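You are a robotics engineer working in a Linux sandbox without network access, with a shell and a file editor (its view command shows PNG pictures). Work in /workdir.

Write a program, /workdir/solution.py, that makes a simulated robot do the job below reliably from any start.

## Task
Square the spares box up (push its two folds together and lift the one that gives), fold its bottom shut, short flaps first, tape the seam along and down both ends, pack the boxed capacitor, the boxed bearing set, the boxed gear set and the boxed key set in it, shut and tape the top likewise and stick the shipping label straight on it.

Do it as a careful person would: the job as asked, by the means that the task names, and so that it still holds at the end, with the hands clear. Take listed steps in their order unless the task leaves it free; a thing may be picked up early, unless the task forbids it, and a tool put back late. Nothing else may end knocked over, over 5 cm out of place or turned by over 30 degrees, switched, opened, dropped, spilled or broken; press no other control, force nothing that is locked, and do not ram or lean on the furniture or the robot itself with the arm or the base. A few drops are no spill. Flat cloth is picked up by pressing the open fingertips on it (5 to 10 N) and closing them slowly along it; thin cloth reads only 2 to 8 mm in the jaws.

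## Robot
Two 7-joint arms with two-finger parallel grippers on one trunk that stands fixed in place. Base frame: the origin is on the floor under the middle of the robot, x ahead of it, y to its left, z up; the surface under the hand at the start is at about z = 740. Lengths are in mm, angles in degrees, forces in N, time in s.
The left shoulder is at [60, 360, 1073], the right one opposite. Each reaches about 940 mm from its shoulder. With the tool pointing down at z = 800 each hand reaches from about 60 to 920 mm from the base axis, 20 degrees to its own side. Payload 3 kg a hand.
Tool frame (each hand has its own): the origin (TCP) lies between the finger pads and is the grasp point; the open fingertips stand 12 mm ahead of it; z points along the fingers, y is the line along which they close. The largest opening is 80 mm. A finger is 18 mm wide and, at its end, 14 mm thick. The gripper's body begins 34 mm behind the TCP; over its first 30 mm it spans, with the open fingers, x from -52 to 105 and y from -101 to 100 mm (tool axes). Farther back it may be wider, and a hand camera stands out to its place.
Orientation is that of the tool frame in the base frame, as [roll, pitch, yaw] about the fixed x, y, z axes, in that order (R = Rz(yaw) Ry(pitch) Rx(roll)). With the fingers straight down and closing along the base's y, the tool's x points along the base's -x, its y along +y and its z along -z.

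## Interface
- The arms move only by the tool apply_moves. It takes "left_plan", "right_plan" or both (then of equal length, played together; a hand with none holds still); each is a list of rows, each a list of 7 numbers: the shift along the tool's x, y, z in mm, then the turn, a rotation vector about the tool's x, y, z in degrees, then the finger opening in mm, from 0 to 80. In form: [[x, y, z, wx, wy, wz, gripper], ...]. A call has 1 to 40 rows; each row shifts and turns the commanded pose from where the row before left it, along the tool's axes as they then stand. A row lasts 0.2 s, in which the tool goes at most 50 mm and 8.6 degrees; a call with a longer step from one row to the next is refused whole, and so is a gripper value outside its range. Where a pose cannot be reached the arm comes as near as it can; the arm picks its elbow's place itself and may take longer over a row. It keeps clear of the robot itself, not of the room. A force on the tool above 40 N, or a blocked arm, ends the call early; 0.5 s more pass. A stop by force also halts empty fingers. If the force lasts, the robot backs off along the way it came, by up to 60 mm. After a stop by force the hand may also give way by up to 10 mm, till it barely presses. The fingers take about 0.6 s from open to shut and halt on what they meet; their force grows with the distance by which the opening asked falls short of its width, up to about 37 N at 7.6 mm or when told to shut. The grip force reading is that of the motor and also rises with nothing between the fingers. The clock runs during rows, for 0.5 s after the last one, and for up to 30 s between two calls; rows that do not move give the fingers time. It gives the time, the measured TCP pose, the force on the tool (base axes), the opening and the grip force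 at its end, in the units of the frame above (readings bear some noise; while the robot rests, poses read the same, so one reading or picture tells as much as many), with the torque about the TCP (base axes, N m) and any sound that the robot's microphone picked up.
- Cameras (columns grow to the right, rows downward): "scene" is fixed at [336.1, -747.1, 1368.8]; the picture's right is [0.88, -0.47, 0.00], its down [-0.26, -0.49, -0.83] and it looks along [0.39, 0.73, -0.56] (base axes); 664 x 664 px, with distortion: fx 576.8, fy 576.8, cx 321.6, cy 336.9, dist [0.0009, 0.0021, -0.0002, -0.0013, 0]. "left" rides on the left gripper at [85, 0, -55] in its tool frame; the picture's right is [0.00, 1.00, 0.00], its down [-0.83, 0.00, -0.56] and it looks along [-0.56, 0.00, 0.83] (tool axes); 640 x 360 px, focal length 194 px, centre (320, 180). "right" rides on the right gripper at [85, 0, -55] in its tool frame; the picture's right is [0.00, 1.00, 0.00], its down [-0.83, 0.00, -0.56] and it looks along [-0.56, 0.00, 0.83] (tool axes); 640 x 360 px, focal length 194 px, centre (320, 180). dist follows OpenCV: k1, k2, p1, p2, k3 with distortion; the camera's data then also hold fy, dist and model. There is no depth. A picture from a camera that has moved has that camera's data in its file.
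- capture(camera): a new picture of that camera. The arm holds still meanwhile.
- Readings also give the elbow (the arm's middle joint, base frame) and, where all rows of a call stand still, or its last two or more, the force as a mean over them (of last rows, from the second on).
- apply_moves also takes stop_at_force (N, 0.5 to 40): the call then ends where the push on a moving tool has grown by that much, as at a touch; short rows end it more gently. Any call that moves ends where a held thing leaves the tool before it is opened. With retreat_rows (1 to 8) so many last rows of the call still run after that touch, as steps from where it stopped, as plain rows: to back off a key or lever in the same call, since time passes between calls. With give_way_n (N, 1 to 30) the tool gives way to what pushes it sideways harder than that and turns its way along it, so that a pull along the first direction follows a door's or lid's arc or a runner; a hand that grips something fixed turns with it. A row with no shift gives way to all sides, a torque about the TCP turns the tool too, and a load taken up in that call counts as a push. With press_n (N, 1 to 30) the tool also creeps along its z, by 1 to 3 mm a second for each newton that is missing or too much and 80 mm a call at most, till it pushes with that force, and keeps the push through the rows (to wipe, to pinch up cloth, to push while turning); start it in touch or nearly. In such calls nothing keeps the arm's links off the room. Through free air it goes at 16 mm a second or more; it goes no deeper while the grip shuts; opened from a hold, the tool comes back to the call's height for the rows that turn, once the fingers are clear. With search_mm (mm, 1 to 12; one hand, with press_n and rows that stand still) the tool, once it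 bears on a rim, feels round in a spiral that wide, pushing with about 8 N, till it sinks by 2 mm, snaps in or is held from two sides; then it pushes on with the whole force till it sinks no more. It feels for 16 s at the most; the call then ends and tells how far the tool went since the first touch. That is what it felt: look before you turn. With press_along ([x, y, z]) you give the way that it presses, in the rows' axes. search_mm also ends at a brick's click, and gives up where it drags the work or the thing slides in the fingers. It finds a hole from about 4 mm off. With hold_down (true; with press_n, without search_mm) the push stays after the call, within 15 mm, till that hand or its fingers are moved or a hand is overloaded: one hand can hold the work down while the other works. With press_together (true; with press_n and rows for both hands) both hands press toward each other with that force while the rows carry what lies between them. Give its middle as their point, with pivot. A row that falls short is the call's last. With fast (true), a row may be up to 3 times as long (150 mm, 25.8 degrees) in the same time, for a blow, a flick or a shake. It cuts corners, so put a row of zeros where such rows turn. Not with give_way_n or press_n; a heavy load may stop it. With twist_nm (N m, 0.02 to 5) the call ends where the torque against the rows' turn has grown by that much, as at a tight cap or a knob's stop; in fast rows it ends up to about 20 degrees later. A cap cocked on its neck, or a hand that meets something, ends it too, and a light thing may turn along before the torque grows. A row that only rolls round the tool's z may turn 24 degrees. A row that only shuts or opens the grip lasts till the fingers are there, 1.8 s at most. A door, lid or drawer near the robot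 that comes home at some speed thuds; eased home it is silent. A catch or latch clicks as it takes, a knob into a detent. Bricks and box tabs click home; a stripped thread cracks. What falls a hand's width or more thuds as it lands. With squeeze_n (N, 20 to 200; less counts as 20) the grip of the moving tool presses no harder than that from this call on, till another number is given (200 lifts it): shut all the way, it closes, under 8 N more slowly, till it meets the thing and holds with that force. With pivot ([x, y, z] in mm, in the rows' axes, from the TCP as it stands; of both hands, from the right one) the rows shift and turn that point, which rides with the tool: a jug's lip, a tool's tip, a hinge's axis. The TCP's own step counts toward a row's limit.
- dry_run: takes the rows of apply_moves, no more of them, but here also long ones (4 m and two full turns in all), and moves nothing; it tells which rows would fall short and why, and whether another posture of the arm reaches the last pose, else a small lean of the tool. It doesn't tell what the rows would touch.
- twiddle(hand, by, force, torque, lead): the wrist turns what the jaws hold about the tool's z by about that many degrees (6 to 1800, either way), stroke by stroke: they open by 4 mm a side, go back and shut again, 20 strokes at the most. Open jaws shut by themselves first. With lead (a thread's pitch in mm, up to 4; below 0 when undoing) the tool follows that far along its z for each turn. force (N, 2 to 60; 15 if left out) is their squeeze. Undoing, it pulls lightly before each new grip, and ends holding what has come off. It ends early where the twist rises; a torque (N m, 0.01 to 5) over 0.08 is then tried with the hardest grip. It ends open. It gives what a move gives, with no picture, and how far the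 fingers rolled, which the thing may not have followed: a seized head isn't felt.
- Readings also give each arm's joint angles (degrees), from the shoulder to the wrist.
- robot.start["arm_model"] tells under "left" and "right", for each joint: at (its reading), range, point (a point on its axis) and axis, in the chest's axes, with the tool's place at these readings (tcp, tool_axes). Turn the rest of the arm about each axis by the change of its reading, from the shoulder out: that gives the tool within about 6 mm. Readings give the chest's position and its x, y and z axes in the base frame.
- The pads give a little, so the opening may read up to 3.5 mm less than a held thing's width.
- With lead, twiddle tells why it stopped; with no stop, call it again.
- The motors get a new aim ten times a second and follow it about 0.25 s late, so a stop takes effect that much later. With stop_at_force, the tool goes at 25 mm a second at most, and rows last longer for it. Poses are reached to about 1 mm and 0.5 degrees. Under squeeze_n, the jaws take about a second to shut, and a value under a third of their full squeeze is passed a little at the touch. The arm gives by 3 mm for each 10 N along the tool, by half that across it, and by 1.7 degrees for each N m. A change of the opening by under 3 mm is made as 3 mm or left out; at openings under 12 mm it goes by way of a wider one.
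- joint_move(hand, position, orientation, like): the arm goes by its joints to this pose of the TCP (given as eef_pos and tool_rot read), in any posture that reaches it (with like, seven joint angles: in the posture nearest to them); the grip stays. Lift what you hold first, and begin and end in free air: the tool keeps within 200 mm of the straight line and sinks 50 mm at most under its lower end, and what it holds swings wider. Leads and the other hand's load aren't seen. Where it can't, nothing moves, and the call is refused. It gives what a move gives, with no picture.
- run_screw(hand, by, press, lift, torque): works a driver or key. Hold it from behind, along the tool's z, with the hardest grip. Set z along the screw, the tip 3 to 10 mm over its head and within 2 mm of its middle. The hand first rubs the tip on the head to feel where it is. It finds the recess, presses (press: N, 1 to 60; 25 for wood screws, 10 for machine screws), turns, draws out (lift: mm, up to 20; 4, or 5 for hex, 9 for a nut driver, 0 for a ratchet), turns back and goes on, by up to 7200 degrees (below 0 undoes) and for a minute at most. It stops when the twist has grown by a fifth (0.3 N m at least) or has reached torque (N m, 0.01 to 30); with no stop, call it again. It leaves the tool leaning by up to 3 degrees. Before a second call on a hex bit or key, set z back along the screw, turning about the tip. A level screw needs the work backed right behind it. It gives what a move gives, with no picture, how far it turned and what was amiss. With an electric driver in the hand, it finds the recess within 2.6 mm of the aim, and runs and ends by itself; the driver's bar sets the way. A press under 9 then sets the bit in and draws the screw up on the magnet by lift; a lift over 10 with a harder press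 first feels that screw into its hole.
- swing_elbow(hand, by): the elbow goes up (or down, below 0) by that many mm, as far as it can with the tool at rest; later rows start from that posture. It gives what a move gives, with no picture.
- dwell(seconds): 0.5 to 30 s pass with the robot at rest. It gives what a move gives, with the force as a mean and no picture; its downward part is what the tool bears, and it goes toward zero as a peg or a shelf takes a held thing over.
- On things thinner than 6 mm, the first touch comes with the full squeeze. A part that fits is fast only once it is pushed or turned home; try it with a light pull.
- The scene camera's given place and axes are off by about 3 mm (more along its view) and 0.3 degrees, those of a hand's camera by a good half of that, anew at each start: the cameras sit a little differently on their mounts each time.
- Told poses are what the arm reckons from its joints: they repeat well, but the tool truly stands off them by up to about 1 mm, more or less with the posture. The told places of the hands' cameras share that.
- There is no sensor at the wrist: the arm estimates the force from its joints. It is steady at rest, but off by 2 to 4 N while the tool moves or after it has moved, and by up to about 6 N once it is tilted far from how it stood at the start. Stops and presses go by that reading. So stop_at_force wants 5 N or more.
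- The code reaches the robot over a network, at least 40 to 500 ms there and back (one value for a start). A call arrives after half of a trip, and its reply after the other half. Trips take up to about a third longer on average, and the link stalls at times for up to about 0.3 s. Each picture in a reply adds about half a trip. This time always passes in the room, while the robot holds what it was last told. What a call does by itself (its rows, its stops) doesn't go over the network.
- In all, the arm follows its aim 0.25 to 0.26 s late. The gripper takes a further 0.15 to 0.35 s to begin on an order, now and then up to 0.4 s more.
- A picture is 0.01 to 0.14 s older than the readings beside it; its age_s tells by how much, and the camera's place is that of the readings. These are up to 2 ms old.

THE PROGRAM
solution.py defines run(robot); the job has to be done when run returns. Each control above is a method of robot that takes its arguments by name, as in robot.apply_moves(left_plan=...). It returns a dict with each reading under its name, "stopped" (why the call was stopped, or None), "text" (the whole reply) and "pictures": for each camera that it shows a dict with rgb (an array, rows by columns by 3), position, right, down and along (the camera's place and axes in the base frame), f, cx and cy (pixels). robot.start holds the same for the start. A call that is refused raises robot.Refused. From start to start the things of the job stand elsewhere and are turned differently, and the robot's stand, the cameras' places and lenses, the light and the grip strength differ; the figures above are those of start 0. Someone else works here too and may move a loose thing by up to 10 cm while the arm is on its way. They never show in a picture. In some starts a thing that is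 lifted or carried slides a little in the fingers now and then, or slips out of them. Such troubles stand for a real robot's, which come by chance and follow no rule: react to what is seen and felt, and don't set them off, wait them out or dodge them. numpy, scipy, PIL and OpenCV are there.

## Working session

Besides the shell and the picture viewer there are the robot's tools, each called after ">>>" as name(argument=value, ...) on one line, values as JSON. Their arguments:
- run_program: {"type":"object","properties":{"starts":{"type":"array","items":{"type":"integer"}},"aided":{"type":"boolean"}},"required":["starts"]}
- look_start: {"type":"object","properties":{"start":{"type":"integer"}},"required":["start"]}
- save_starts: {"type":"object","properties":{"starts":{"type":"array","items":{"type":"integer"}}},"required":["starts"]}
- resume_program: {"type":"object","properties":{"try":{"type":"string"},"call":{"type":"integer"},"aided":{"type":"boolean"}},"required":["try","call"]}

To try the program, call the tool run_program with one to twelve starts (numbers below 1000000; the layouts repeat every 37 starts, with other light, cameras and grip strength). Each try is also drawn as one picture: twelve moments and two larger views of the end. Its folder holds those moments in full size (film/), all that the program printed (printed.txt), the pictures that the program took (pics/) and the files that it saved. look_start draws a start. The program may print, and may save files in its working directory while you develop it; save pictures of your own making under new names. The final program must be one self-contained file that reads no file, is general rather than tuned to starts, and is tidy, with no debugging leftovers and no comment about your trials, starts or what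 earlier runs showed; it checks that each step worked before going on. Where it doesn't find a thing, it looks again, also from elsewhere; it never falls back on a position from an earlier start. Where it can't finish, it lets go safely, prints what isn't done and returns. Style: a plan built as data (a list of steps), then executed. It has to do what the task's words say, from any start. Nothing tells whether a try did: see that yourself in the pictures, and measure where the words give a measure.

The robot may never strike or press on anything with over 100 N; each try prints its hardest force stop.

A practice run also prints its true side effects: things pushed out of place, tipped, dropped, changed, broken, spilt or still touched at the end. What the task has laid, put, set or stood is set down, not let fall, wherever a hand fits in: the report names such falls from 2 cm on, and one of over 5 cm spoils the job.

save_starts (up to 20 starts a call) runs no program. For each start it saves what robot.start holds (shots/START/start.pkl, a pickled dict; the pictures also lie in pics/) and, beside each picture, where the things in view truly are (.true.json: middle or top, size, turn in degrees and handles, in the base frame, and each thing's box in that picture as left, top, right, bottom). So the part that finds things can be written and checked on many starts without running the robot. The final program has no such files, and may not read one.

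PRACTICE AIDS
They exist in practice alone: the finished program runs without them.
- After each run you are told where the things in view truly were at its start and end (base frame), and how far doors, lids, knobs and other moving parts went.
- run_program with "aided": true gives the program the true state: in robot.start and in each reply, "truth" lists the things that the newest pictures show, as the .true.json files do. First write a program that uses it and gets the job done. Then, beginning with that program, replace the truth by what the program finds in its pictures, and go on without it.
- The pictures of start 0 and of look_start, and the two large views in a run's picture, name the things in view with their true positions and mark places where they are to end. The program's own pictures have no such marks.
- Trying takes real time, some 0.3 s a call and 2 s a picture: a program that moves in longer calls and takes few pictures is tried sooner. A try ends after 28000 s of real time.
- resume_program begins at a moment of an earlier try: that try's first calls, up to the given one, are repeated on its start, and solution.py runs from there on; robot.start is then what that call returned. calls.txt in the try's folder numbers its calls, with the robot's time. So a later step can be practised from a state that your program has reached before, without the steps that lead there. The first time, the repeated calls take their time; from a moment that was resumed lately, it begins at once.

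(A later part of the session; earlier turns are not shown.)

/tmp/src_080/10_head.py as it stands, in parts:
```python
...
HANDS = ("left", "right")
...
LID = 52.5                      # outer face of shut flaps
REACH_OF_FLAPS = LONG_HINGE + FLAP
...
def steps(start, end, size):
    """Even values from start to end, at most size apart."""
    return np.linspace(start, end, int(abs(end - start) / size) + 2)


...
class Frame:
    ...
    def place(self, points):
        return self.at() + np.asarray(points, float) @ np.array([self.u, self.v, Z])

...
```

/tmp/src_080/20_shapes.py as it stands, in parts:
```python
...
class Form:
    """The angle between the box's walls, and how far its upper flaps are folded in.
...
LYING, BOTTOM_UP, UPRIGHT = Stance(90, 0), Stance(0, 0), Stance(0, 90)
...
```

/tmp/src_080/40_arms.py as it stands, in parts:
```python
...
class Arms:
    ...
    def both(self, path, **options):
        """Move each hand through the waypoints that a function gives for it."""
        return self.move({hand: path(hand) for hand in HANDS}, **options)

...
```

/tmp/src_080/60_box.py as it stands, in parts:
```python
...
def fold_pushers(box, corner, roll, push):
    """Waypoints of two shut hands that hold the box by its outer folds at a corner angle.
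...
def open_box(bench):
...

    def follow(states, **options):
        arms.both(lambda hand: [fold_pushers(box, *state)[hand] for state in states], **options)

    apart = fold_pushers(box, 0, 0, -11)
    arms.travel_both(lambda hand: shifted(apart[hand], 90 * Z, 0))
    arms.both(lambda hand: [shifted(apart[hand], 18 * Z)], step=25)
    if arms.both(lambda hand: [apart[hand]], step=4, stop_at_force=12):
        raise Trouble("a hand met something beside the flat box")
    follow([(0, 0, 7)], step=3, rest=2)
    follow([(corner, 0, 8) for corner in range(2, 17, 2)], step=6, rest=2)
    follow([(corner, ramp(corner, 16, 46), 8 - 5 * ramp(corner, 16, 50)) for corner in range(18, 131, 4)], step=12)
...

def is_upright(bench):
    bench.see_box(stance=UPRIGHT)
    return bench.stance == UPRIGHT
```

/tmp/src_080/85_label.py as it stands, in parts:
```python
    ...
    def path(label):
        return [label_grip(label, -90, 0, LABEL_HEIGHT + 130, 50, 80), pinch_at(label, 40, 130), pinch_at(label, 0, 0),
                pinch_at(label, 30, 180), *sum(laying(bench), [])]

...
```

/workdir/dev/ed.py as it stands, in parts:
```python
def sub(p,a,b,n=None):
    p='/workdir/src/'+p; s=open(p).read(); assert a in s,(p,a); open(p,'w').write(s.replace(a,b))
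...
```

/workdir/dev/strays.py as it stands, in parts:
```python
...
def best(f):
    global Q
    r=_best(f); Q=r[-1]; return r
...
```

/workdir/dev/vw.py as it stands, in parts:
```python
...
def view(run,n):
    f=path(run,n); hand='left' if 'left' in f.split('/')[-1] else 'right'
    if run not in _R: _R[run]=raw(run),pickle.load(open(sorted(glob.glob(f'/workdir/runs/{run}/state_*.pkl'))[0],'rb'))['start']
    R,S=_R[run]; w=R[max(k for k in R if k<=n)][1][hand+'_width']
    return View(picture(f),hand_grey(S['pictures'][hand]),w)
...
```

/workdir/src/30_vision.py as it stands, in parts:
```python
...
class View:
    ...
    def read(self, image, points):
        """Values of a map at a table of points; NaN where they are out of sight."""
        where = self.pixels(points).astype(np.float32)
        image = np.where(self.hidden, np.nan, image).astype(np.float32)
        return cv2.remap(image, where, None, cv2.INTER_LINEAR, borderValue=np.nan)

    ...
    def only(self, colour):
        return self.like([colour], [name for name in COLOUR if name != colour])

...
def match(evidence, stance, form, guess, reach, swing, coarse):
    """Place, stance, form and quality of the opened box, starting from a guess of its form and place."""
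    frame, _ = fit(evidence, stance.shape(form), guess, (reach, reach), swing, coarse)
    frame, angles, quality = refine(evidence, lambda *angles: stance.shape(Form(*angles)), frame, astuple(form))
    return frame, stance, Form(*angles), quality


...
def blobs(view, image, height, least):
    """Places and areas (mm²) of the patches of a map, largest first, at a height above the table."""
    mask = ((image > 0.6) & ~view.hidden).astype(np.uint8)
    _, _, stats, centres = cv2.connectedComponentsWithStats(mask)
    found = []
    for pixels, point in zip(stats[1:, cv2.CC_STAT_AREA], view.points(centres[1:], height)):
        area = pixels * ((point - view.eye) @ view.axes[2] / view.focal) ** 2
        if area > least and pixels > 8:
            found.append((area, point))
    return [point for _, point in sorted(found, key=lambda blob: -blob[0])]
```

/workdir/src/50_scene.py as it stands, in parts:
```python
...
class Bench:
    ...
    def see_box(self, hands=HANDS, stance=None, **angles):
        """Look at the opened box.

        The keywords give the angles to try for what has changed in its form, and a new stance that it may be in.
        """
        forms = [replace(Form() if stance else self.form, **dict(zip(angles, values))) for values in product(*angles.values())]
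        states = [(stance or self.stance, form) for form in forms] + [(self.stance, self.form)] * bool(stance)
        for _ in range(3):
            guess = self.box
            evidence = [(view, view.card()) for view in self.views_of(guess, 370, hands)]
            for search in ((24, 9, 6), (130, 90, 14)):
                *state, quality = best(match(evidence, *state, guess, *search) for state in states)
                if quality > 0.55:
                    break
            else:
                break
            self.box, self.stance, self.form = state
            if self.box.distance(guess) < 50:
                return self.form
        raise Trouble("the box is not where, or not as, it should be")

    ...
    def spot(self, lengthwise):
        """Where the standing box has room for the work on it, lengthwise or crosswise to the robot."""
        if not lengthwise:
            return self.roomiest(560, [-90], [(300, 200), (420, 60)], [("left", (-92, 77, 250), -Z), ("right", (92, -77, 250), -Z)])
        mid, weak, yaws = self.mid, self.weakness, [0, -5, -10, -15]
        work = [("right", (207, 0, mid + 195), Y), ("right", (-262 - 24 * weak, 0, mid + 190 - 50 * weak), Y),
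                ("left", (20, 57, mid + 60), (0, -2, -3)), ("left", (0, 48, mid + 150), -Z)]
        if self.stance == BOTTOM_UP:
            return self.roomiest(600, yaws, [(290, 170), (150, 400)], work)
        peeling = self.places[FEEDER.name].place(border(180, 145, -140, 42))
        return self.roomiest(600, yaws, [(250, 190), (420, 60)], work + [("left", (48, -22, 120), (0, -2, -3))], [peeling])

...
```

```bash
cd /workdir && cat dev/mock.py; cat /tmp/st.py; cat src/70_flaps.py
```

```text
"""Kinematic dry run of the whole plan on saved layouts: mock.py [starts]"""
import sys; sys.path.insert(0,'/workdir/dev'); from layout import *
exec(''.join(open(f).read() for f in sorted(glob.glob('/workdir/src/*.py'))))
exec('def bench_of'+open('/workdir/dev/layout.py').read().split('def bench_of')[1])
class _R: pass
from collections import defaultdict
def chain(m,q):
    T=Rotation.from_rotvec(m.axes*(q-m.zero)[:,None],degrees=True).as_matrix(); R,s,P=np.eye(3),np.zeros(3),[]
    for p,o in zip(m.points,T): P.append(R@p+s); s,R=s+R@(p-o@p),R@o
    return P
def ik(m,pos,ax,q):
    for c in range(12):
        tcp,A,J,_=m.forward(q); e=np.r_[(pos-tcp)/300,Rotation.from_matrix(ax@A.T).as_rotvec()]
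        I=J.T@np.linalg.inv(J@J.T+1e-4*np.eye(6)); r=-0.1*((2*q-m.low-m.high)/(m.high-m.low))**7*(c<1)
        d=I@e+r-I@J@r; z=np.abs(d).max(); q=np.clip(q+np.degrees(d)*min(1,0.3/(z+1e-9)),m.low,m.high)
        if z<2e-3 and c>=1: break
    tcp,A,J,_=m.forward(q); return q,np.linalg.norm(pos-tcp)+5*angle_between(ax,A)
HS=np.array([(0,y,-z,20) for y in(-82,-45,0,45,82) for z in(54,88)]+[(90,0,-62,17),(55,0,-62,12),(-40,0,-60,15),(0,0,-130,44),(0,0,-170,46),(0,0,-215,48),(0,0,-255,48)],float)
GS=np.array([(-(a-GUN_GRIP[0]),b-GUN_GRIP[1],0,r) for a,b,r in[(-140,-18,14),(-110,-18,14),(-80,-18,14),(36,9,54),(100,-35,25),(142,-52,13)]],float)
def boxdist(S,fr,size,z0,z1):
    L=fr.local(S[:,:3]); d=np.abs(L-(0,0,(z0+z1)/2))-(size[0]/2,size[1]/2,(z1-z0)/2)
    return (np.linalg.norm(np.maximum(d,0),axis=1)+np.minimum(d.max(1),0)-S[:,3]).min()
def gundist(S,g):
    L=g.local(S[:,:3]); d=np.column_stack([np.linalg.norm(L[:,:2]-(36,9),axis=1)-54,L[:,2]-58])
    return min((np.linalg.norm(np.maximum(d,0),axis=1)+np.minimum(d.max(1),0)-S[:,3]).min(),boxdist(S,g.moved(-85,-18),(135,22),0,44),boxdist(S,g.moved(100,-35),(110,60),0,58))
class Fake:
    class Refused(Exception): pass
    def __init__(s,S):
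        s.start=S; s.m={h:ArmModel(S,h) for h in HANDS}; s.q={h:np.array(S[h+'_joint angles'],float) for h in HANDS}
        s.p={h:[np.array(S[h+'_eef_pos'],float),Rotation.from_euler('xyz',S[h+'_tool_rot'],degrees=True).as_matrix(),80] for h in HANDS}; s.rec={}; s.sph={}; s.rows=0; s.swings=[]
    def reply(s):
        r={'stopped':None,'text':''}
        for h in HANDS: r.update({h+'_eef_pos':s.p[h][0],h+'_tool_rot':Rotation.from_matrix(s.p[h][1]).as_euler('xyz',degrees=True),h+'_joint angles':s.q[h],h+'_width':s.p[h][2],h+'_ft_force':np.zeros(3),h+'_gripper_force':float(__import__('os').environ.get('GF',30))})
        return r
    def who(s):
        f=sys._getframe(2); W=[]
        while f:
            n=f.f_code.co_name
            if n in('one','<module>'): break
            if n not in('move','go','both','<lambda>','<dictcomp>','<listcomp>','apply_moves','joint_move','cross','roll','travel_both','hover','_lay','follow'): W.append(n)
            f=f.f_back
        return '<'.join(W[:2])
    def note(s,k,v,w):
        k=(s.step,k)
        if k not in s.rec or v<s.rec[k][0]: s.rec[k]=(v,w)
    def spheres(s,h):
        p,A,w=s.p[h]; P=chain(s.m[h],s.q[h]); loc=np.vstack([HS,[(0,k*(w/2+7),z,8) for k in(-1,1) for z in(4,-15)]])
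        hand=np.column_stack([p+loc[:,:3]@A.T,loc[:,3]]); arm=np.array([[*(P[3]+(P[4]-P[3])*t),55] for t in(0,.2,.4,.6,.8,1)])
        gun=np.column_stack([p+GS[:,:3]@A.T,GS[:,3]]) if h=='right' and s.b.loads.get(h,Load(0)).width==22 else np.zeros((0,4))
        return hand,arm,gun,P
    def check(s,hs,w):
        b=s.b; D=lambda a,c:(np.linalg.norm(a[:,None,:3]-c[None,:,:3],axis=2)-a[:,None,3]-c[None,:,3]).min()
        for h in HANDS:
            if h in hs or h not in s.sph: s.sph[h]=s.spheres(h)
        s.note('arms',D(np.vstack(s.sph['left'][:3]),np.vstack(s.sph['right'][:3])),w)
        for h in hs:
            hand,arm,gun,P=s.sph[h]; S=np.vstack([hand,arm,gun]); q=s.q[h]; m=s.m[h]; W=h[0]+':'+w
            mg=np.minimum(q-m.low,m.high-q); s.note('joint',mg.min(),W+f' q{mg.argmin()+1}')
            s.note('table',(np.vstack([hand[:-4],arm])@(0,0,1,-1)).min()-740,W); s.note('elbow',P[3][2]-1073,W); s.note('stretch',720-np.linalg.norm(P[4]-P[0]),W); s.note('body',min(np.linalg.norm(S[:,:2],axis=1)-S[:,3]),W)
            if len(gun): s.note('handle',D(gun,arm),W)
            if not any(n in w for n in('take_label',)): s.note('feeder',boxdist(S,b.places['label'].moved(15),(145,120),0,75),W)
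            if not any(n in w for n in('take_part','take<')): s.note('board',boxdist(S,b.places['picking board'],(200,220),0,46 if s.i<16 else 12),W)
            if not len(gun) and not any(n in w for n in('take_gun','put_gun_back','put_back')): s.note('gun',gundist(S,b.places['tape gun']),W+(' hand' if gundist(hand,b.places['tape gun'])<gundist(arm,b.places['tape gun']) else ' arm'))
            o=b.edge-335; hgt=S[:,2]-740; ok=hgt-S[:,3]<265
            if ok.any(): s.note('leaflet',((902+o+0.36*hgt-S[:,0])*0.94-S[:,3])[ok].min(),W)
            s.note('shelf',boxdist(S,Frame(1045+o,-795+30+(b.places['label'].y+345+b.places['tape gun'].y+488)/2,0),(400,800),350,510),W)
    def apply_moves(s,left_plan=None,right_plan=None,**k):
        pl={h:p for h,p in zip(HANDS,(left_plan,right_plan)) if p}; w=s.who(); n=len(next(iter(pl.values()))); acc=0; s.rows+=n
        for i in range(n):
            for h,p in pl.items():
                r=np.array(p[i]); P=s.p[h]; P[0]=P[0]+P[1]@r[:3]; P[1]=P[1]@Rotation.from_rotvec(r[3:6],degrees=True).as_matrix(); P[2]=r[6]; acc+=np.linalg.norm(r[:3])+5*np.linalg.norm(r[3:6])
            if acc>25 or (i==n-1 and acc):
                acc=0
                for h in pl: s.q[h],e=ik(s.m[h],*s.p[h][:2],s.q[h]); s.note('miss',-e,h[0]+':'+w)
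                s.check(pl,w)
        return s.reply()
    def joint_move(s,hand,position,orientation,like):
        if s.b.loads.get(hand,Load(0)).width==1: raise s.Refused('label')
        s.swings.append(s.step); s.p[hand][:2]=np.array(position),Rotation.from_euler('xyz',orientation,degrees=True).as_matrix(); s.q[hand],e=ik(s.m[hand],*s.p[hand][:2],np.array(like)); w=s.who(); s.note('miss',-e,hand[0]+':'+w); s.check([hand],w); return s.reply()
    def swing_elbow(s,hand,by):
        m=s.m[hand]
        for _ in range(80):
            q=s.q[hand]; N=np.linalg.svd(m.forward(q)[2])[2][-1]; c=[ik(m,*s.p[hand][:2],q+k*3*N)[0] for k in(-1,1)]; z=[m.forward(x)[3][3][2] for x in c]
            if max(z)<m.forward(q)[3][3][2]+.3: break
            s.q[hand]=c[int(np.argmax(z))]
        return s.reply()
    def dwell(s,seconds): return s.reply()
class _V:
    eye=np.zeros(3); warmth=0
    def __getattr__(s,n): return lambda *a,**k:None
    def read(s,im,p): r=np.zeros(np.shape(p)[:-1]); r[:,:2]=1; return r
Arms.look=lambda s,h:_V()
fit=lambda ev,shape,guess,*a,**k:(guess,1.0); refine=lambda ev,sh,fr,*a,**k:(fr,(),1.0); slot_side=lambda *a:1; blobs=lambda *a:[]
match=lambda ev,st,form,guess,*a:(guess,st,form,0.9+1e-4*(form.corner+form.short+form.left+form.right)+0.03*(st!=B.stance))
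check_pinch=lambda *a:None; Bench.holds=lambda s,h:h in s.loads; Bench.search=lambda s,t:s.views_from(470,-50,410)
FLAT,TRAY,GUN,FEEDER=[replace(t,looks=lambda v:None) for t in(FLAT,TRAY,GUN,FEEDER)]
def _lay(s,places,normal,push,give): s.lead=s.lead-normal*(s.lead@normal+7); s.roll(*places,step=6)
Strip.lay=lambda s,*a:(_lay(s,*a),setattr(s,'started',True)); handle_pixels=lambda a:80
_ow=open_wide
def open_wide(b,stray=None):
    b.arms.robot.note('slide',-1,'slide'); _ow(b,stray); b.form=replace(b.form,left=-35,right=-35)
_pg=part_grip
def part_grip(b,*a):
    r=_pg(b,*a); b.arms.robot.note('clear',r[1],'grip'); return r
_crowding=crowding
def one(s,last=99):
    global B
    T=truth(s); R=Fake(start(s)); b=B=R.b=bench_of(s); b.arms=Arms(R); b.arms.rear=b.edge+505
    t=T.get('spares box'); 
    if not t: return None
    b.places['flat box']=Frame(*t['centre'][:2],t['yaw']).moved(76.75)
    Bench.find_part=lambda s,v,part,least:(Carton(part.size,12),Frame(*T['boxed '+part.name]['centre'][:2],T['boxed '+part.name]['yaw']))
    global crowding
    def crowding(bench,grip,c=_crowding):
        r=c(bench,grip)
        if sys._getframe(1).f_code.co_name=='take_part': R.note('crowd',-r,'take')
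        return r
    spots={}
    for i,st in enumerate(PLAN[:last]):
        R.step=R.i=i
        st.action(b,*st.arguments); st.check(b,*st.arguments); spots[i]=b.box
        if i==11: b.form=replace(b.form,left=-35,right=-35)
        if i==16: b.form=Form()
    return R,spots
LIM=dict(crowd=-0.01,slide=0,clear=15,table=5,elbow=-40,miss=-3,joint=5,stretch=8,body=90,arms=5,handle=25,feeder=12,board=1,gun=8,leaflet=20,shelf=20)
if __name__=='__main__':
    from multiprocessing import Pool
    def job(s):
        import time; t=time.time(); r=one(s)
        if len(sys.argv)>1: print(s,r[0].swings,r[0].rows,round(time.time()-t))
        return s,r and (r[0].rec,{i:astuple(p) for i,p in r[1].items() if p},r[0].rows)
    ss=[int(a) for a in sys.argv[1:]] or range(37)
    with Pool(2) as p: res=dict(p.map(job,ss,1))
    pickle.dump(res,open('/tmp/mock.pkl','wb')); G=defaultdict(list)
    for s,r in res.items():
        for (i,k),(v,w) in (r[0].items() if r else []):
            if v<LIM[k]: G[(k,12 if 12<=i<=15 else i,w)].append((round(v),s))
    for k in sorted(G):
        L=sorted(set(G[k])); print(*k,f'n{len(L)}',' '.join(f'{v}@{s}' for v,s in L[:6]))
import sys; sys.argv=['x']; 
src=open('/workdir/dev/shelf.py').read().split("if __name__")[0]; exec(src)
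from layout import start as _st
class _R: pass
def bench_of(s):
    r=_R(); r.start=_st(s); b=Bench(r); b.edge=L[s]['edge']; b.arms.rear=b.edge+505; b.places={k:Frame(*v) for k,v in L[s].items() if k!='edge'}; return b
for s in sorted(range(37),key=lambda s:L[s]['edge']):
    b=bench_of(s); b.form=Form(90,90,55,55); line=f"{s:2d} e{b.edge:.0f} yl{yl(s)}"
    for stance in (BOTTOM_UP,UPRIGHT):
        b.stance=stance; b.box=b.spot(True); st=Strip(b)
        P=[st.roller(150,105,92),st.roller(143,25,100),st.roller(st.END+4,st.TOP+7,100)]
        W=[(st.aside[0]+(P[0][0]-st.aside[0])*t,P[0][1]) for t in (.6,.8,.9)]+P
        near=st.roller(-st.END-12,13,st.flat)
        line+=f" | {np.round(astuple(b.box)).astype(int)} gap {min(gap(s,w[0],w[1]) for w in W):.0f} near {span('right',near[0],near[1][:,2]):.0f} far {span('right',P[1][0],P[1][1][:,2]):.0f}"
    print(line)
print([np.round(b.box.local(p[0])) for p in P])
# ---------------------------------------------------------------------------- folding

def arc(start, end, radius, clearance):
    """Places (inward, up) from a hinge for a fingertip that folds its flap through some angles."""
    return [(radius * sin(angle) - clearance * cos(angle), radius * cos(angle) + clearance * sin(angle))
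            for angle in steps(start, end, 10)]


def fold_short_flaps(bench):
    """Fold both short flaps at once, well past level, so that they spring back less."""
    arms, box = bench.arms, bench.box.facing(-90)

    def tip(hand, inward, up):
        outward = -SIDE[hand] * box.u
        point = box.at(up=bench.mid + SHORT_HINGE + up) + outward * (HALF_LONG - inward)
        return tips_at(point, leaning(outward, 48), -box.v, 0)

    arms.travel_both(lambda hand: tip(hand, -60, 110))
    arms.both(lambda hand: [tip(hand, -36, 45)], step=25)
    arms.both(lambda hand: [tip(hand, *place) for place in arc(-15, 116, 42, 10)], step=10, rest=2)
    arms.wait(15)
    arms.both(lambda hand: [tip(hand, 20, 40), tip(hand, -10, 110)], step=25)


def are_short_flaps_in(bench):
    return bench.see_box(short=(0, 65)).short > 22


def long_flap_tip(bench, hand, inward, up, lean=55, opening=50):
    """The waypoint of a hand at a place (inward, up) from the hinge of the long flap on its side."""
    outward = SIDE[hand] * bench.box.v
    point = bench.box.at(up=bench.mid + LONG_HINGE + up) + outward * (HALF_WIDE - inward)
    return tips_at(point, leaning(outward, lean), outward, opening)


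def fold_right_flap(bench):
    """Hold both short flaps down with the open left hand and fold the first long flap over them."""
    arms, left, right = bench.arms, *(partial(long_flap_tip, bench, hand) for hand in HANDS)
    arms.travel({"left": left(27, 110, 0, 80), "right": right(-70, 130)})
    arms.move({"left": [left(27, 40, 0, 80)], "right": [right(-50, 58)]}, step=25)
    arms.go("left", left(27, -10, 0, 80), step=8)
    arms.go("left", left(27, -27, 0, 80), step=4)
    arms.go("right", *[right(*place) for place in arc(-25, 85, 58, 9)], step=6, rest=2)
    arms.go("left", left(27, 110, 0, 80), step=25)
    arms.go("right", right(10, 50), right(-30, 130), step=25)


def is_right_flap_in(bench):
    return bench.see_box(short=(85,), right=(5, 45)).right > 30


def fold_left_flap(bench):
    """Back the box with the left hand, hold it by pressing the first long flap shut, and fold the second one."""
    arms, left = bench.arms, partial(long_flap_tip, bench, "left")
    right = partial(long_flap_tip, bench, "right", lean=10)
    arms.travel({"left": left(-70, 130), "right": right(35, 110)})
    arms.move({"left": [left(-50, 58), left(-25, 15)], "right": [right(35, 80), right(35, 60)]}, step=25)
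    arms.go("left", left(-12, 8), step=6)
    arms.go("right", right(35, 12), step=8)
    arms.go("right", right(35, -3), step=3, rest=2)
    arms.go("left", left(-25, 30), *[left(*place) for place in arc(-10, 85, 58, 9)], left(50, 8), step=6, rest=10)
    arms.move({"left": [left(10, 50), left(-30, 130)], "right": [right(20, 60), right(-30, 130)]}, step=25)


def is_left_flap_in(bench):
    return bench.see_box(short=(85,), right=(50,), left=(5, 28, 50)).left > 37
```

```bash
cd /workdir && python3 - <<'E'
import sys; sys.path.insert(0,'dev')
from ed import sub
sub('50_scene.py','[0, -5, -10, -15]','[0, -5, 5, -10, 10, -15, 15]')
E
(cd dev && python3 /tmp/st.py) 2>&1 | cut -c1-150; grep -n "e\[" runs/080_start55/steps.txt; grep -n "refined" runs/080_start55/log.txt | sed -n 1,14p
```

```text
13 e335 yl485 | [ 530 -195   15] gap 3 near 233 far 638 | [590 -60 -15] gap 93 near 259 far 601
23 e335 yl440 | [ 515 -225   15] gap 19 near 239 far 624 | [605 -90 -15] gap 84 near 249 far 613
 0 e385 yl455 | [620 -90 -15] gap 98 near 241 far 622 | [590 -15   0] gap 118 near 258 far 668
 3 e385 yl495 | [605 -75 -15] gap 103 near 240 far 608 | [590   0   0] gap 106 near 266 far 672
 4 e385 yl520 | [605 -30   0] gap 62 near 241 far 675 | [590  60   0] gap 122 near 305 far 688
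 5 e385 yl595 | [515  15 -10] gap 168 near 247 far 557 | [575 120 -10] gap 163 near 378 far 654
 8 e385 yl535 | [605 -30   0] gap 53 near 241 far 675 | [590  75  -5] gap 141 near 328 far 672
 9 e385 yl460 | [575 -90  15] gap 38 near 242 far 690 | [590 -45 -10] gap 135 near 255 far 623
15 e385 yl645 | [545  15  -5] gap 112 near 239 far 606 | [545 150   0] gap 148 near 352 far 681
18 e385 yl440 | [ 560 -180   15] gap 43 near 252 far 668 | [ 635 -120   -5] gap 54 near 252 far 681
21 e385 yl480 | [ 545 -180   15] gap 39 near 238 far 653 | [620 -75  -5] gap 70 near 254 far 669
26 e385 yl520 | [575 -90  15] gap 29 near 242 far 690 | [530  30   0] gap 163 near 247 far 622
34 e385 yl485 | [ 560 -165   15] gap 29 near 246 far 669 | [605 -60  -5] gap 88 near 249 far 656
36 e385 yl440 | [ 560 -225   10] gap 39 near 241 far 655 | [575   0   0] gap 142 near 256 far 657
16 e435 yl515 | [605 -30   0] gap 105 near 241 far 675 | [560  60   0] gap 195 near 287 far 660
19 e435 yl585 | [605 -15   0] gap 87 near 249 far 678 | [590  60   0] gap 140 near 305 far 688
20 e435 yl480 | [620 -45   0] gap 105 near 247 far 687 | [590  60   0] gap 182 near 305 far 688
22 e435 yl430 | [ 605 -210    5] gap 64 near 242 far 683 | [590 -30   0] gap 166 near 250 far 666
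24 e435 yl580 | [590   0   0] gap 106 near 246 far 666 | [560 135   0] gap 200 near 346 far 688
25 e435 yl490 | [ 590 -165   10] gap 59 near 243 far 683 | [590  15   0] gap 160 near 275 far 675
27 e435 yl465 | [ 590 -165   10] gap 63 near 243 far 683 | [605 -45   0] gap 132 near 256 far 678
32 e435 yl490 | [ 575 -105   15] gap 80 near 244 far 688 | [590  15   0] gap 160 near 275 far 675
 1 e485 yl625 | [610 -30   0] gap 127 near 245 far 680 | [610  75  -5] gap 175 near 340 far 691
 2 e485 yl425 | [ 640 -165    0] gap 103 near 242 far 699 | [610 -60   0] gap 184 near 254 far 680
 6 e485 yl535 | [625 -75   0] gap 115 near 240 far 688 | [610 -15   0] gap 158 near 273 far 688
 7 e485 yl580 | [610   0   0] gap 134 near 261 far 686 | [610 135 -15] gap 251 near 429 far 671
10 e485 yl565 | [610 -30   0] gap 132 near 245 far 680 | [610 -15   0] gap 149 near 273 far 688
11 e485 yl545 | [625 -75 -10] gap 139 near 242 far 649 | [610 -15   0] gap 154 near 273 far 688
12 e485 yl545 | [610   0   0] gap 145 near 261 far 686 | [610 -15   0] gap 154 near 273 far 688
14 e485 yl440 | [ 610 -180    5] gap 109 near 238 far 686 | [ 625 -120    0] gap 140 near 252 far 690
28 e485 yl530 | [625 -60   0] gap 118 near 245 far 690 | [610 -15   0] gap 159 near 273 far 688
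29 e485 yl545 | [625 -75   0] gap 115 near 240 far 688 | [610 -15   0] gap 154 near 273 far 688
30 e485 yl535 | [610 -45   0] gap 134 near 238 far 677 | [610  45  -5] gap 197 near 318 far 682
33 e485 yl425 | [ 610 -210    5] gap 108 near 246 far 688 | [ 610 -165    5] gap 130 near 257 far 691
35 e485 yl485 | [ 610 -165    5] gap 108 near 235 far 686 | [610 -60   0] gap 159 near 254 far 680
17 e535 yl545 | [ 660 -105  -10] gap 128 near 256 far 682 | [675   0 -15] gap 188 near 356 far 693
31 e535 yl430 | [ 660 -150  -10] gap 173 near 240 far 681 | [675 -75 -15] gap 215 near 309 far 683
[array([190.,   0., 328.]), array([206.,  -0., 241.]), array([193.,  -0., 289.])]
14:      fit refined [ 575.5 -213.4   83.7] [] q0.80
24:      fit refined [ 546.5 -209.8  -90.3] [] q0.79
38:      fit refined [ 544.4 -182.9  -90.2] [54.3  3.  27.2  5. ] q0.88
40:      fit refined [ 544.5 -182.9  -90.2] [54.3  3.1 -5.9  4.6] q0.89
54:      fit refined [ 559.3 -192.5  -90.2] [52.   2.3  0.1 -1.2] q0.44
56:      fit refined [ 548.7 -219.6  -90.5] [74.5  3.1  1.   1. ] q0.74
58:      fit refined [ 545.9 -237.   -97.8] [ 78.   34.1 -50.9  27.7] q0.28
71:      fit refined [ 560.6 -196.7  -89.9] [91.8  2.6  0.8  2.3] q0.65
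73:      fit refined [ 561.6 -196.5  -89.8] [92.2  2.8  0.4  2.9] q0.72
84:      fit refined [ 562.4 -196.6  -89.5] [90.9 44.3 -0.5  3.7] q0.68
86:      fit refined [ 561.9 -197.   -89.5] [91.2 45.7 -0.2  3.4] q0.73
99:      fit refined [ 589.7 -226.9   -0.1] [86.7 55.6  3.6  1.7] q0.70
101:      fit refined [ 591.7 -226.1   -0. ] [87.5 16.4  3.7  2.6] q0.59
103:      fit refined [ 589.8 -226.9   -0.1] [86.7 32.4  3.6  1.7] q0.70
```

```bash
cd /workdir && python3 - <<'E'
import sys; sys.path.insert(0,'dev')
from ed import sub
sub('60_box.py','''    def follow(states, **options):
        arms.both(lambda hand: [fold_pushers(box, *state)[hand] for state in states], **options)
''','''    def follow(states, **options):
        """After a jolt the hands go on from where they are, since a box let go half way falls on any side."""
        path = [fold_pushers(box, *state) for state in states]
        try:
            arms.both(lambda hand: [pair[hand] for pair in path], **options)
        except Trouble:
            done = np.argmin([sum(np.linalg.norm(pair[hand][0] - arms.aim[hand][0]) for hand in HANDS) for pair in path])
            arms.both(lambda hand: [path[done][hand]], step=3, rest=2)
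            arms.both(lambda hand: [pair[hand] for pair in path[done:]], **options)
''')
sub('60_box.py','''def is_upright(bench):
    bench.see_box(stance=UPRIGHT)
    return bench.stance == UPRIGHT
''','''def is_upright(bench):
    """The box has about the same outline either way up, but its taped seam shows only while it is bottom up."""
    bench.see_box(stance=UPRIGHT)
    seam = bench.box.place([[(along, 0, REACH_OF_FLAPS + LID) for along in steps(-80, 80, 10)]])
    upright = np.nanmean([view.read(view.only("tape"), seam) for view in bench.views]) < 0.6
    stance, form = (UPRIGHT, Form()) if upright else (BOTTOM_UP, Form(90, 90, 90, 90))
    if stance != bench.stance:
        bench.stance, bench.form = stance, form
    return upright
''')
sub('50_scene.py','''            for search in ((24, 9, 6), (130, 90, 14)):
                *state, quality = best(match(evidence, *state, guess, *search) for state in states)
                if quality > 0.55:
                    break
            else:
                break
''','''            found = []
            for search in ((24, 9, 6), (130, 90, 14)):
                found += [match(evidence, *state, guess, *search) for state in states]
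                *state, quality = best(found)
                if quality > 0.55:
                    break
            if quality < 0.48:
                break
''')
E
grep -h "refined" runs/080_start50/log.txt | sed -n 3,40p; cat runs/08*/log.txt runs/075*/log.txt | grep "refined.*\[.*\] \[[^]]" | sed -E 's/.* q//' | sort -n | uniq -c | awk '{printf "%s:%s ",$2,$1}'
```

```text
      fit refined [ 529.1 -125.   -90.1] [30.8  5.9 -9.6 -1.6] q0.28
      fit refined [ 499.7 -191.7  -90.4] [94.3  4.4  7.6 15.4] q0.29
      fit refined [ 579.  -164.4 -175.1] [34.5 14.7 45.  18. ] q0.23
      fit refined [ 482.7 -176.5   -1.9] [43.7  2.1 29.2 19.8] q0.32
      fit refined [ 527.4 -124.4  -90.8] [31.  11.2 -2.1 -2.6] q0.27
      fit refined [ 500.6 -192.3  -89.6] [94.3  2.5 -4.  15. ] q0.29
      fit refined [ 541.2 -190.4    0.4] [52.9 34.9 43.2 35.9] q0.34
      fit refined [ 621.1 -174.1 -178.3] [58.  -2.3 45.  39.2] q0.33
      fit refined [ 529.5 -124.6  -90.8] [30.9 10.7 -9.5 -2.4] q0.28
      fit refined [ 501.4 -192.8  -88.5] [ 94.8  -2.7 -36.4  15.3] q0.29
      fit refined [ 541.6 -189.4    0.7] [52.8 34.8 42.3 35.1] q0.35
      fit refined [ 622.3 -174.6 -178.4] [57.6 -1.3 45.  45. ] q0.38
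      fit refined [ 521.1 -124.3  -90.4] [ 30.6  12.3 -12.5  -1.3] q0.28
      fit refined [ 499.4 -194.6  -89.2] [92.2  1.1  0.1 17.1] q0.29
      fit refined [ 541.5 -192.4    0.6] [53.1 38.3 44.9 37.4] q0.36
      fit refined [ 622.3 -173.  -178.1] [57.6 -2.5 45.  42.9] q0.32
      fit refined [ 526.9 -124.4  -90. ] [30.7  8.3 -7.8 -1.4] q0.27
      fit refined [ 504.3 -186.8  -89.1] [99.4 -0.7 -4.5 11.2] q0.29
      fit refined [ 541.  -191.8    0.2] [53.3 35.8 44.5 37.2] q0.35
      fit refined [ 622.  -174.8 -178.4] [ 57.7  -1.7  45.  -12.1] q0.35
      fit refined [ 527.  -124.5  -90.5] [30.8 10.  -7.1 -0.6] q0.27
      fit refined [ 497.9 -194.8  -89.4] [92.8  2.  -1.7 18.4] q0.30
      fit refined [ 540.1 -176.7   -0.8] [55.5 20.9 29.3  7.9] q0.31
      fit refined [ 621.2 -162.2 -177.6] [ 58.1  -3.8  45.  -20. ] q0.34
      fit refined [ 532.3 -124.4  -89.8] [ 30.4   7.1 -12.2  -2.1] q0.27
      fit refined [ 501.8 -194.5  -87.7] [93.6 -5.3 45.  15.6] q0.28
      fit refined [ 540.4 -180.8   -0.5] [54.9 24.8 33.6 12.1] q0.30
      fit refined [ 622.  -174.  -178.4] [ 57.7  -1.6  45.  -12.9] q0.34
      fit refined [ 527.8 -124.4  -90.3] [30.5  8.  -7.7 -1.9] q0.29
      fit refined [ 497.1 -194.8  -88.6] [ 93.2  -3.  -35.1  19.5] q0.29
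      fit refined [ 541.  -191.7    0.2] [53.8 35.9 44.1 37.8] q0.35
      fit refined [ 622.1 -171.9 -177.9] [ 57.7  -2.1  45.  -12.8] q0.36
      fit refined [ 528.7 -124.8  -90.2] [30.8  9.7 -7.4 -2.5] q0.28
      fit refined [ 505.7 -185.4  -88. ] [100.   -3.    6.7  10.3] q0.28
      fit refined [ 541.3 -190.3    0.4] [53.1 34.9 43.  36.1] q0.34
      fit refined [ 621.6 -174.4 -178.5] [ 57.9  -1.5  45.  -11.9] q0.34
0.09:1 0.12:2 0.16:1 0.17:1 0.19:3 0.20:1 0.21:2 0.23:1 0.27:6 0.28:10 0.29:10 0.30:5 0.31:9 0.32:6 0.33:5 0.34:8 0.35:8 0.36:4 0.37:3 0.38:2 0.41:3 0.42:1 0.43:6 0.44:6 0.45:2 0.46:2 0.47:3 0.48:1 0.49:1 0.50:4 0.51:5 0.54:1 0.56:2 0.57:1 0.58:1 0.59:3 0.60:4 0.61:5 0.62:7 0.63:7 0.64:5 0.65:7 0.66:9 0.67:10 0.68:14 0.69:12 0.70:31 0.71:25 0.72:22 0.73:28 0.74:30 0.75:34 0.76:34 0.77:46 0.78:45 0.79:52 0.80:62 0.81:70 0.82:93 0.83:70 0.84:84 0.85:68 0.86:58 0.87:50 0.88:44 0.89:45 0.90:38 0.91:18 0.92:10 0.93:8 0.94:6 0.95:1 
```

```bash
cd /workdir && python3 - <<'E'
import sys; sys.path.insert(0,'dev')
from ed import sub
sub('60_box.py','''    stance, form = (UPRIGHT, Form()) if upright else (BOTTOM_UP, Form(90, 90, 90, 90))
    if stance != bench.stance:
        bench.stance, bench.form = stance, form
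''','''    bench.stance, bench.form = (UPRIGHT, Form()) if upright else (BOTTOM_UP, Form(90, 90, 90, 90))
''')
E
dev/build.sh dev 99 5; (OMP_NUM_THREADS=1 python3 dev/mock.py > /tmp/mock_a.txt 2>&1; GF=20 OMP_NUM_THREADS=1 python3 dev/mock.py > /tmp/mock_b.txt 2>&1) & 
cat src/80_pack.py; for s in 58 60 108 110; do echo "--- $s"; cat runs/080_start$s/printed.txt; done
```

```text
# ---------------------------------------------------------------------------- packing

def open_wide(bench, stray=None):
    """Slide the box near the parts, clear of a stray one, and bend its long flaps outward, out of the hand's way."""
    slide_box(bench, bench.packing_spot(stray), spreads=(62, 38))


def is_wide_open(bench):
    form = bench.see_box(right=(-35, 0), left=(-35, 0))
    return max(form.right, form.left) < -14


def crowding(bench, grip):
    """By how much the open fingers at a waypoint come too near to the neighbouring parts."""
    position, axes, opening = grip
    return max(0.0, 12 - bench.room([position + side * (opening / 2 + 7) * axes[:, 1] for side in (-1, 1)]))


def part_grip(bench, carton, place, deep):
    """The waypoint that holds a carton by its upper edges near one end, or deep, and its clearance from the box."""
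    (length, width, height), inward = carton.size, unit((SHOULDER["left"] - place.at()) * (1, 1, 0))
    end = length / 2 - 10
    holds = [(place.u, end, width + 24, 0)]
    if deep:
        holds = [(place.u, 0, width + 34, 0), (place.u, end, width + 24, 8), (place.v, 0, length + 24, 6)]
    options = []
    for (heading, ahead, opening, cost), side, lean in product(holds, (1, -1), (0, 7, 14, 21)):
        axes = turn(np.cross(Z, inward), lean) @ tool(leaning(-side * heading, 5), side * heading)
        tips = place.at(up=carton.foot + (max(7, height - 25) if deep else height - 10)) + side * heading * ahead
        grip = tips_at(tips, axes[:, 2], axes[:, 0], min(80, opening))
        options.append((grip, cost + lean / 3 + angle_between(bench.arms.aim["left"][1], axes) / 30 + 3 * crowding(bench, grip)))
    return bench.easiest("left", options)


def reach_part(bench, part, deep):
    """Find a part and bring the open hand over it. If the box is in the way, it is first slid aside.

    Returns the carton, its place and the waypoint of the grip.
    """
    arms = bench.arms

    def stance(carton, place):
        if part_grip(bench, carton, place, deep)[1] < -8 and bench.packing_spot(place).distance(bench.box) > 20:
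            open_wide(bench, place)
            is_wide_open(bench)
            arms.park("right")
        return shifted(part_grip(bench, carton, place, deep)[0], (135 if deep else 120) * Z, 80)

    carton, place = bench.see_part(part, stance)
    grip, _ = part_grip(bench, carton, place, deep)
    if angle_between(arms.aim["left"][1], grip[1]) > 40:
        arms.travel({"left": shifted(grip, 120 * Z)})
    arms.go("left", shifted(grip, (45 if deep else 35) * Z, grip[2]), step=25)
    return carton, place, shifted(grip)


def fetch_part(bench, part):
    """A part that could not be packed may lie askew or hemmed in: take it deep and set it down flat on the board."""
    arms, board = bench.arms, bench.places[TRAY.name]
    carton, place, grip = reach_part(bench, part, deep=True)
    slot = max(board.place(rectangle(100, 110, BOARD_SIZE[2])),
               key=lambda slot: min(bench.room([slot]), 70) - 0.1 * np.linalg.norm(slot - SHOULDER["left"]))
    way = slot - place.at(up=carton.foot)
    arms.go("left", grip, step=3, stop_at_force=7)
    arms.grip(["left"], 0, squeeze_n=20)
    if arms.width("left") < 20:
        raise Trouble(f"the hand missed the {part.name}")
    grip, home = arms.aim["left"], shifted(arms.aim["left"], way)
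    bench.loads["left"] = Load(arms.width("left") + 1, home)
    free = all(bench.clearance("left", shifted(grip, share * way + 55 * Z), arms.joints("left")) > -8
               for share in steps(0.2, 1, 0.2))
    lift = (55 if free else 220) * Z
    arms.go("left", shifted(grip, lift), shifted(home, lift), shifted(home, 15 * Z), step=12)
    arms.go("left", shifted(home, -15 * Z), step=3, stop_at_force=7)
    bench.release("left", 20)
    arms.go("left", shifted(arms.aim["left"], 70 * Z), step=20)


def take_part(bench, part):
    arms, again = bench.arms, part in bench.handled
    if again:
        fetch_part(bench, part)
    carton, _, grip = reach_part(bench, part, deep=False)
    bench.handled.add(part)
    if crowding(bench, arms.aim["left"]) > 3 and not again:
        raise Trouble(f"the {part.name} is hemmed in")
    bench.take("left", part.name, [grip], Load(carton.size[1], grip), 20)
    arms.go("left", shifted(grip, 60 * Z), step=15)


def lower_part(bench, part):
    """Go down the middle of the box, tip the hand toward the part's quarter and set the part down there."""
    arms, box = bench.arms, bench.box.facing(PACKING_YAW)
    camera = -part.across * box.v

    def slot(up, tipped=0.0, across=8.0):
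        axes = turn(box.v, -part.along * 14 * tipped) @ tool(leaning(-camera, 5), camera)
        return box.at(part.along * 17 * tipped, part.across * across, up), axes, None

    way_in = [slot(225), slot(120), slot(105, 0.5), slot(90, 1), slot(75, 1, 13)]
    arms.travel({"left": way_in[0]})
    if not bench.holds("left"):
        raise Trouble(f"the {part.name} has left the hand")
    if arms.go("left", *way_in[1:], step=5, spin=2, stop_at_force=9):
        raise Trouble("the hand met the box on its way in")
    for _ in range(2):
        if arms.aim["left"][0][2] > TABLE + 62:
            arms.go("left", slot(62, 1, 16), slot(51, 1, 16), step=2, stop_at_force=5)
    bench.release("left", 9)
    bench.stowed.add(part)
    arms.go("left", *way_in[:0:-1], step=6)
    arms.go("left", way_in[0], step=20)


def pack(bench, part):
    bench.arms.park("right")
    take_part(bench, part)
    bench.watch_box("right")
    lower_part(bench, part)


def is_packed(bench, part):
    """The part is no longer outside, and it shows on the box's floor: in its quarter, or elsewhere by its colour."""
    bench.see_box()
    box, levels = bench.box.facing(PACKING_YAW), np.array([[30], [bench.mid + LID]])
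    quarter = box.place([[(part.along * a, part.across * b, 30) for a in range(10, 106, 4)] for b in range(8, 72, 4)])
    cover = np.nan_to_num([view.read(view.carton(part.colour), quarter) for view in bench.views]).max(axis=0).mean()
    rays = [view.points(view.pixels(blob), levels)
            for view in bench.views for blob in blobs(view, view.tinted(part.colour, 0.3), 30, 50)]
    return part in bench.stowed and (cover > 0.23 or any(box.holds(ray, 2 * HALF_LONG, 2 * HALF_WIDE + 10) for ray in rays))


--- 58
pack the gear set: the hand missed the gear set
peel the label off: the right hand stopped (stopped in row 4 (right hand): the force on the tool passed its limit at 40 N (the readings are from after the stop); the commanded pose is now the measured one)
end 24@475 stick the labe t1050 
--- 60
pack the gear set: the hand missed the gear set
end 24@482 stick the labe t1137 
--- 108
pack the key set: the hand met the key set instead of taking it
end 24@435 stick the labe t993 
--- 110
pack the key set: the hand missed the key set
end 24@457 stick the labe t1075 
```

```bash
cd /workdir && for p in "58 14" "60 14" "108 15" "110 15"; do set -- $p; echo "--- $1"; awk "/^== $2 /{f=1} /^== $(($2+1)) /{f=0} f" runs/080_start$1/log.txt | grep -v "^      " | sed -E 's/apply_moves //; s/\| r [^|]*//; s/<outcome.*[0-9] \|/ |/' | cut -c1-140 | sed -n 2,20p; done
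```

```text
--- 58
250 t535.2 cross:772<travel:794<park:808 | l [ 534.5  -11.6 1108.1] F[0.6 0.4 1.4] w79.9 
251 t538.9 cross:772<travel:794<peer:813 | l [597.6 163.6 930.7] F[ 1.3 -0.2  2.3] w79.9 
252 t538.9 capture look:687<peer:814<see_part:993 left
253 t542.5 cross:772<travel:794<peer:813 | l [679.1 115.6 907.4] F[1.2 0.8 1.2] w79.9 
254 t542.5 capture look:687<peer:814<see_part:993 left
255 t544.7 reach_part:1787<take_part:1817<pack:1851 | l [677.9 116.5 822.8] F[ 1.  -0.4  1.2] w72.0 
256 t546.7 take:900<take_part:1821<pack:1851 | l [677.4 116.2 788. ] F[ 0.  -0.5  1.9] w72.0 
257 t550.0 grip:739<take:902<take_part:1821 | l [677.4 116.3 787.8] F[ 0.  -0.5  1.7] w0.0 
258 t551.6 grip:739<get_clear:2004 | l [677.4 116.3 787.8] F[ 0.1 -0.5  1.7] w43.9 
259 t552.5 get_clear:2008 | l [679.8 115.5 817.3] F[0.6 0.  1. ] w43.9 
260 t554.3 rise:756<get_clear:2009 | l [ 680.2  116.2 1059.6] F[ 0.6 -0.7  1.4] w43.9 
261 t557.3 cross:772<travel:794<peer:813 | l [ 534.5  -10.6 1109.9] F[ 1.1 -0.4  0.7] w79.9 
262 t557.3 capture look:687<peer:814<views_of:932 left
263 t557.3 capture look:687<peer:814<views_of:932 right
264 t559.6 cross:772<travel:794<park:808 | l [ 534.7  -10.8 1109.7] F[ 0.3 -0.5  1. ] w79.9 
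265 t563.5 cross:772<travel:794<peer:813 | l [598.  163.5 929.1] F[ 1.4 -0.6  0.8] w79.9 
266 t563.5 capture look:687<peer:814<see_part:993 left
267 t567.6 cross:772<travel:794<peer:813 | l [688.6 194.1 907.4] F[ 0.7 -0.4  0.7] w79.9 
268 t567.6 capture look:687<peer:814<see_part:993 left
--- 60
266 t602.9 cross:772<travel:794<park:808 | l [ 503.4  -44.  1110.9] F[ 0.6  0.  -1.2] w79.4 
267 t606.8 cross:772<travel:794<peer:813 | l [445.1 197.5 930.9] F[-1.7 -1.   0.9] w79.4 
268 t606.8 capture look:687<peer:814<see_part:993 left
269 t611.3 cross:772<travel:794<peer:813 | l [507.6 142.1 907.2] F[0.7 1.6 0.8] w79.4 
270 t611.3 capture look:687<peer:814<see_part:993 left
271 t613.9 reach_part:1787<take_part:1817<pack:1851 | l [504.6 144.3 823.7] F[ 0.5 -1.7 -0.8] w71.5 
272 t615.9 take:900<take_part:1821<pack:1851 | l [504.4 143.8 788.6] F[ 0.3 -1.5 -0.7] w71.5 
273 t619.8 grip:739<take:902<take_part:1821 | l [504.4 143.9 788.7] F[ 0.2 -1.4 -0.9] w0.0 
274 t621.7 grip:739<get_clear:2004 | l [504.4 143.9 788.7] F[ 0.2 -1.5 -0.7] w43.7 
275 t622.8 get_clear:2008 | l [506.8 142.8 818. ] F[-0.5 -0.9  0.1] w43.7 
276 t624.7 rise:756<get_clear:2009 | l [ 506.1  142.2 1059.6] F[ 0.1 -1.1 -1.9] w43.7 
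277 t627.2 cross:772<travel:794<peer:813 | l [ 500.6  -43.9 1109.9] F[ 0.1 -0.5  0.7] w79.7 
278 t627.2 capture look:687<peer:814<views_of:932 left
279 t627.2 capture look:687<peer:814<views_of:932 right
280 t629.9 cross:772<travel:794<park:808 | l [ 500.9  -43.6 1109.9] F[-0.5 -1.2 -0.4] w79.7 
281 t633.8 cross:772<travel:794<peer:813 | l [445.2 197.8 929.7] F[0.4 0.7 1.6] w79.7 
282 t633.8 capture look:687<peer:814<see_part:993 left
283 t638.5 cross:772<travel:794<peer:813 | l [530.9 226.5 907.6] F[-0.4 -0.6  1.2] w79.7 
284 t638.5 capture look:687<peer:814<see_part:993 left
--- 108
256 t563.9 cross:772<travel:794<park:808 | l [ 531.2   17.3 1109.6] F[ 0.5 -0.4  1. ] w79.9 
257 t567.6 cross:772<travel:794<peer:813 | l [639.8 214.9 931.2] F[1.4 1.8 0. ] w79.9 
258 t567.6 capture look:687<peer:814<see_part:993 left
259 t571.2 cross:772<travel:794<peer:813 | l [709.  280.7 900. ] F[ 1.1 -0.6  3.9] w79.9 
260 t571.2 capture look:687<peer:814<see_part:993 left
261 t573.1 reach_part:1787<take_part:1817<pack:1851 | l [709.9 279.  814.3] F[-1.  -1.9  0.6] w59.9 
262 t574.9 take:900<take_part:1821<pack:1851 | l [710.3 279.1 791.1] F[-0.3 -0.6  0.5] w59.9 
263 t576.1 grip:739<get_clear:2004 | l [710.3 279.  791.1] F[ 0.1 -1.   0.9] w59.9 
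264 t577.2 get_clear:2008 | l [711.7 280.8 820.6] F[-0.6  0.4  0.7] w59.9 
265 t578.9 rise:756<get_clear:2009 | l [ 711.2  281.1 1059.8] F[-0.8 -0.5 -0.9] w59.9 
266 t582.0 joint_move swing:761<travel:793<peer:813 | l [ 535.2   84.2 1110.1] F[0.  1.1 0.8] w59.9 
267 t584.0 cross:772<travel:794<peer:813 | l [ 534.9   15.  1109.4] F[ 0.7 -1.   0.7] w79.9 
268 t584.0 capture look:687<peer:814<views_of:932 left
269 t584.0 capture look:687<peer:814<views_of:932 right
270 t586.3 cross:772<travel:794<park:808 | l [ 534.9   14.4 1109.5] F[-1.9 -1.1  1.9] w79.9 
271 t590.1 cross:772<travel:794<peer:813 | l [639.7 214.6 931. ] F[-1.1 -1.2  1.2] w79.9 
272 t590.1 capture look:687<peer:814<see_part:993 left
273 t594.2 cross:772<travel:794<peer:813 | l [710.9 239.8 904.9] F[ 0.8 -1.   0.3] w79.9 
274 t594.2 capture look:687<peer:814<see_part:993 left
--- 110
268 t610.2 cross:772<travel:794<park:808 | l [ 563.9   94.4 1109.9] F[ 2.  -0.7 -1.6] w79.9 
269 t614.2 cross:772<travel:794<peer:813 | l [680.3 242.3 930.8] F[ 0.4 -0.5 -0.7] w79.9 
270 t614.2 capture look:687<peer:814<see_part:993 left
271 t617.4 cross:772<travel:794<peer:813 | l [653.8 218.2 900.4] F[-0.8  0.   0.4] w79.9 
272 t617.4 capture look:687<peer:814<see_part:993 left
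273 t619.6 reach_part:1787<take_part:1817<pack:1851 | l [652.8 218.9 814.8] F[ 1.9 -0.3 -0.3] w60.1 
274 t621.6 take:900<take_part:1821<pack:1851 | l [652.2 218.9 779.7] F[ 1.5 -1.9 -0.6] w60.1 
275 t626.1 grip:739<take:902<take_part:1821 | l [652.2 218.9 779.7] F[ 1.7 -2.  -0.7] w0.0 
276 t627.9 grip:739<get_clear:2004 | l [652.2 218.9 779.6] F[ 1.5 -2.1 -0.8] w44.0 
277 t629.0 get_clear:2008 | l [655.1 218.5 809.2] F[ 1.  -0.9 -0.9] w44.0 
278 t630.8 rise:756<get_clear:2009 | l [ 654.7  218.5 1059.7] F[ 1.1  1.1 -1.8] w44.0 
279 t634.6 cross:772<travel:794<peer:813 | l [ 566.9   92.9 1108.9] F[-0.3  0.2  0.9] w79.9 
280 t634.6 capture look:687<peer:814<views_of:932 left
281 t634.6 capture look:687<peer:814<views_of:932 right
282 t638.5 cross:772<travel:794<park:808 | l [ 566.9   92.9 1108.8] F[-0.8  0.   0. ] w79.9 
283 t642.5 cross:772<travel:794<peer:813 | l [680.7 242.2 929.1] F[-0.4 -0.5 -0.5] w79.9 
284 t642.5 capture look:687<peer:814<see_part:993 left
285 t646.5 cross:772<travel:794<peer:813 | l [762.  206.9 906.2] F[ 1.1 -1.4 -2. ] w79.9 
286 t646.5 capture look:687<peer:814<see_part:993 left
```

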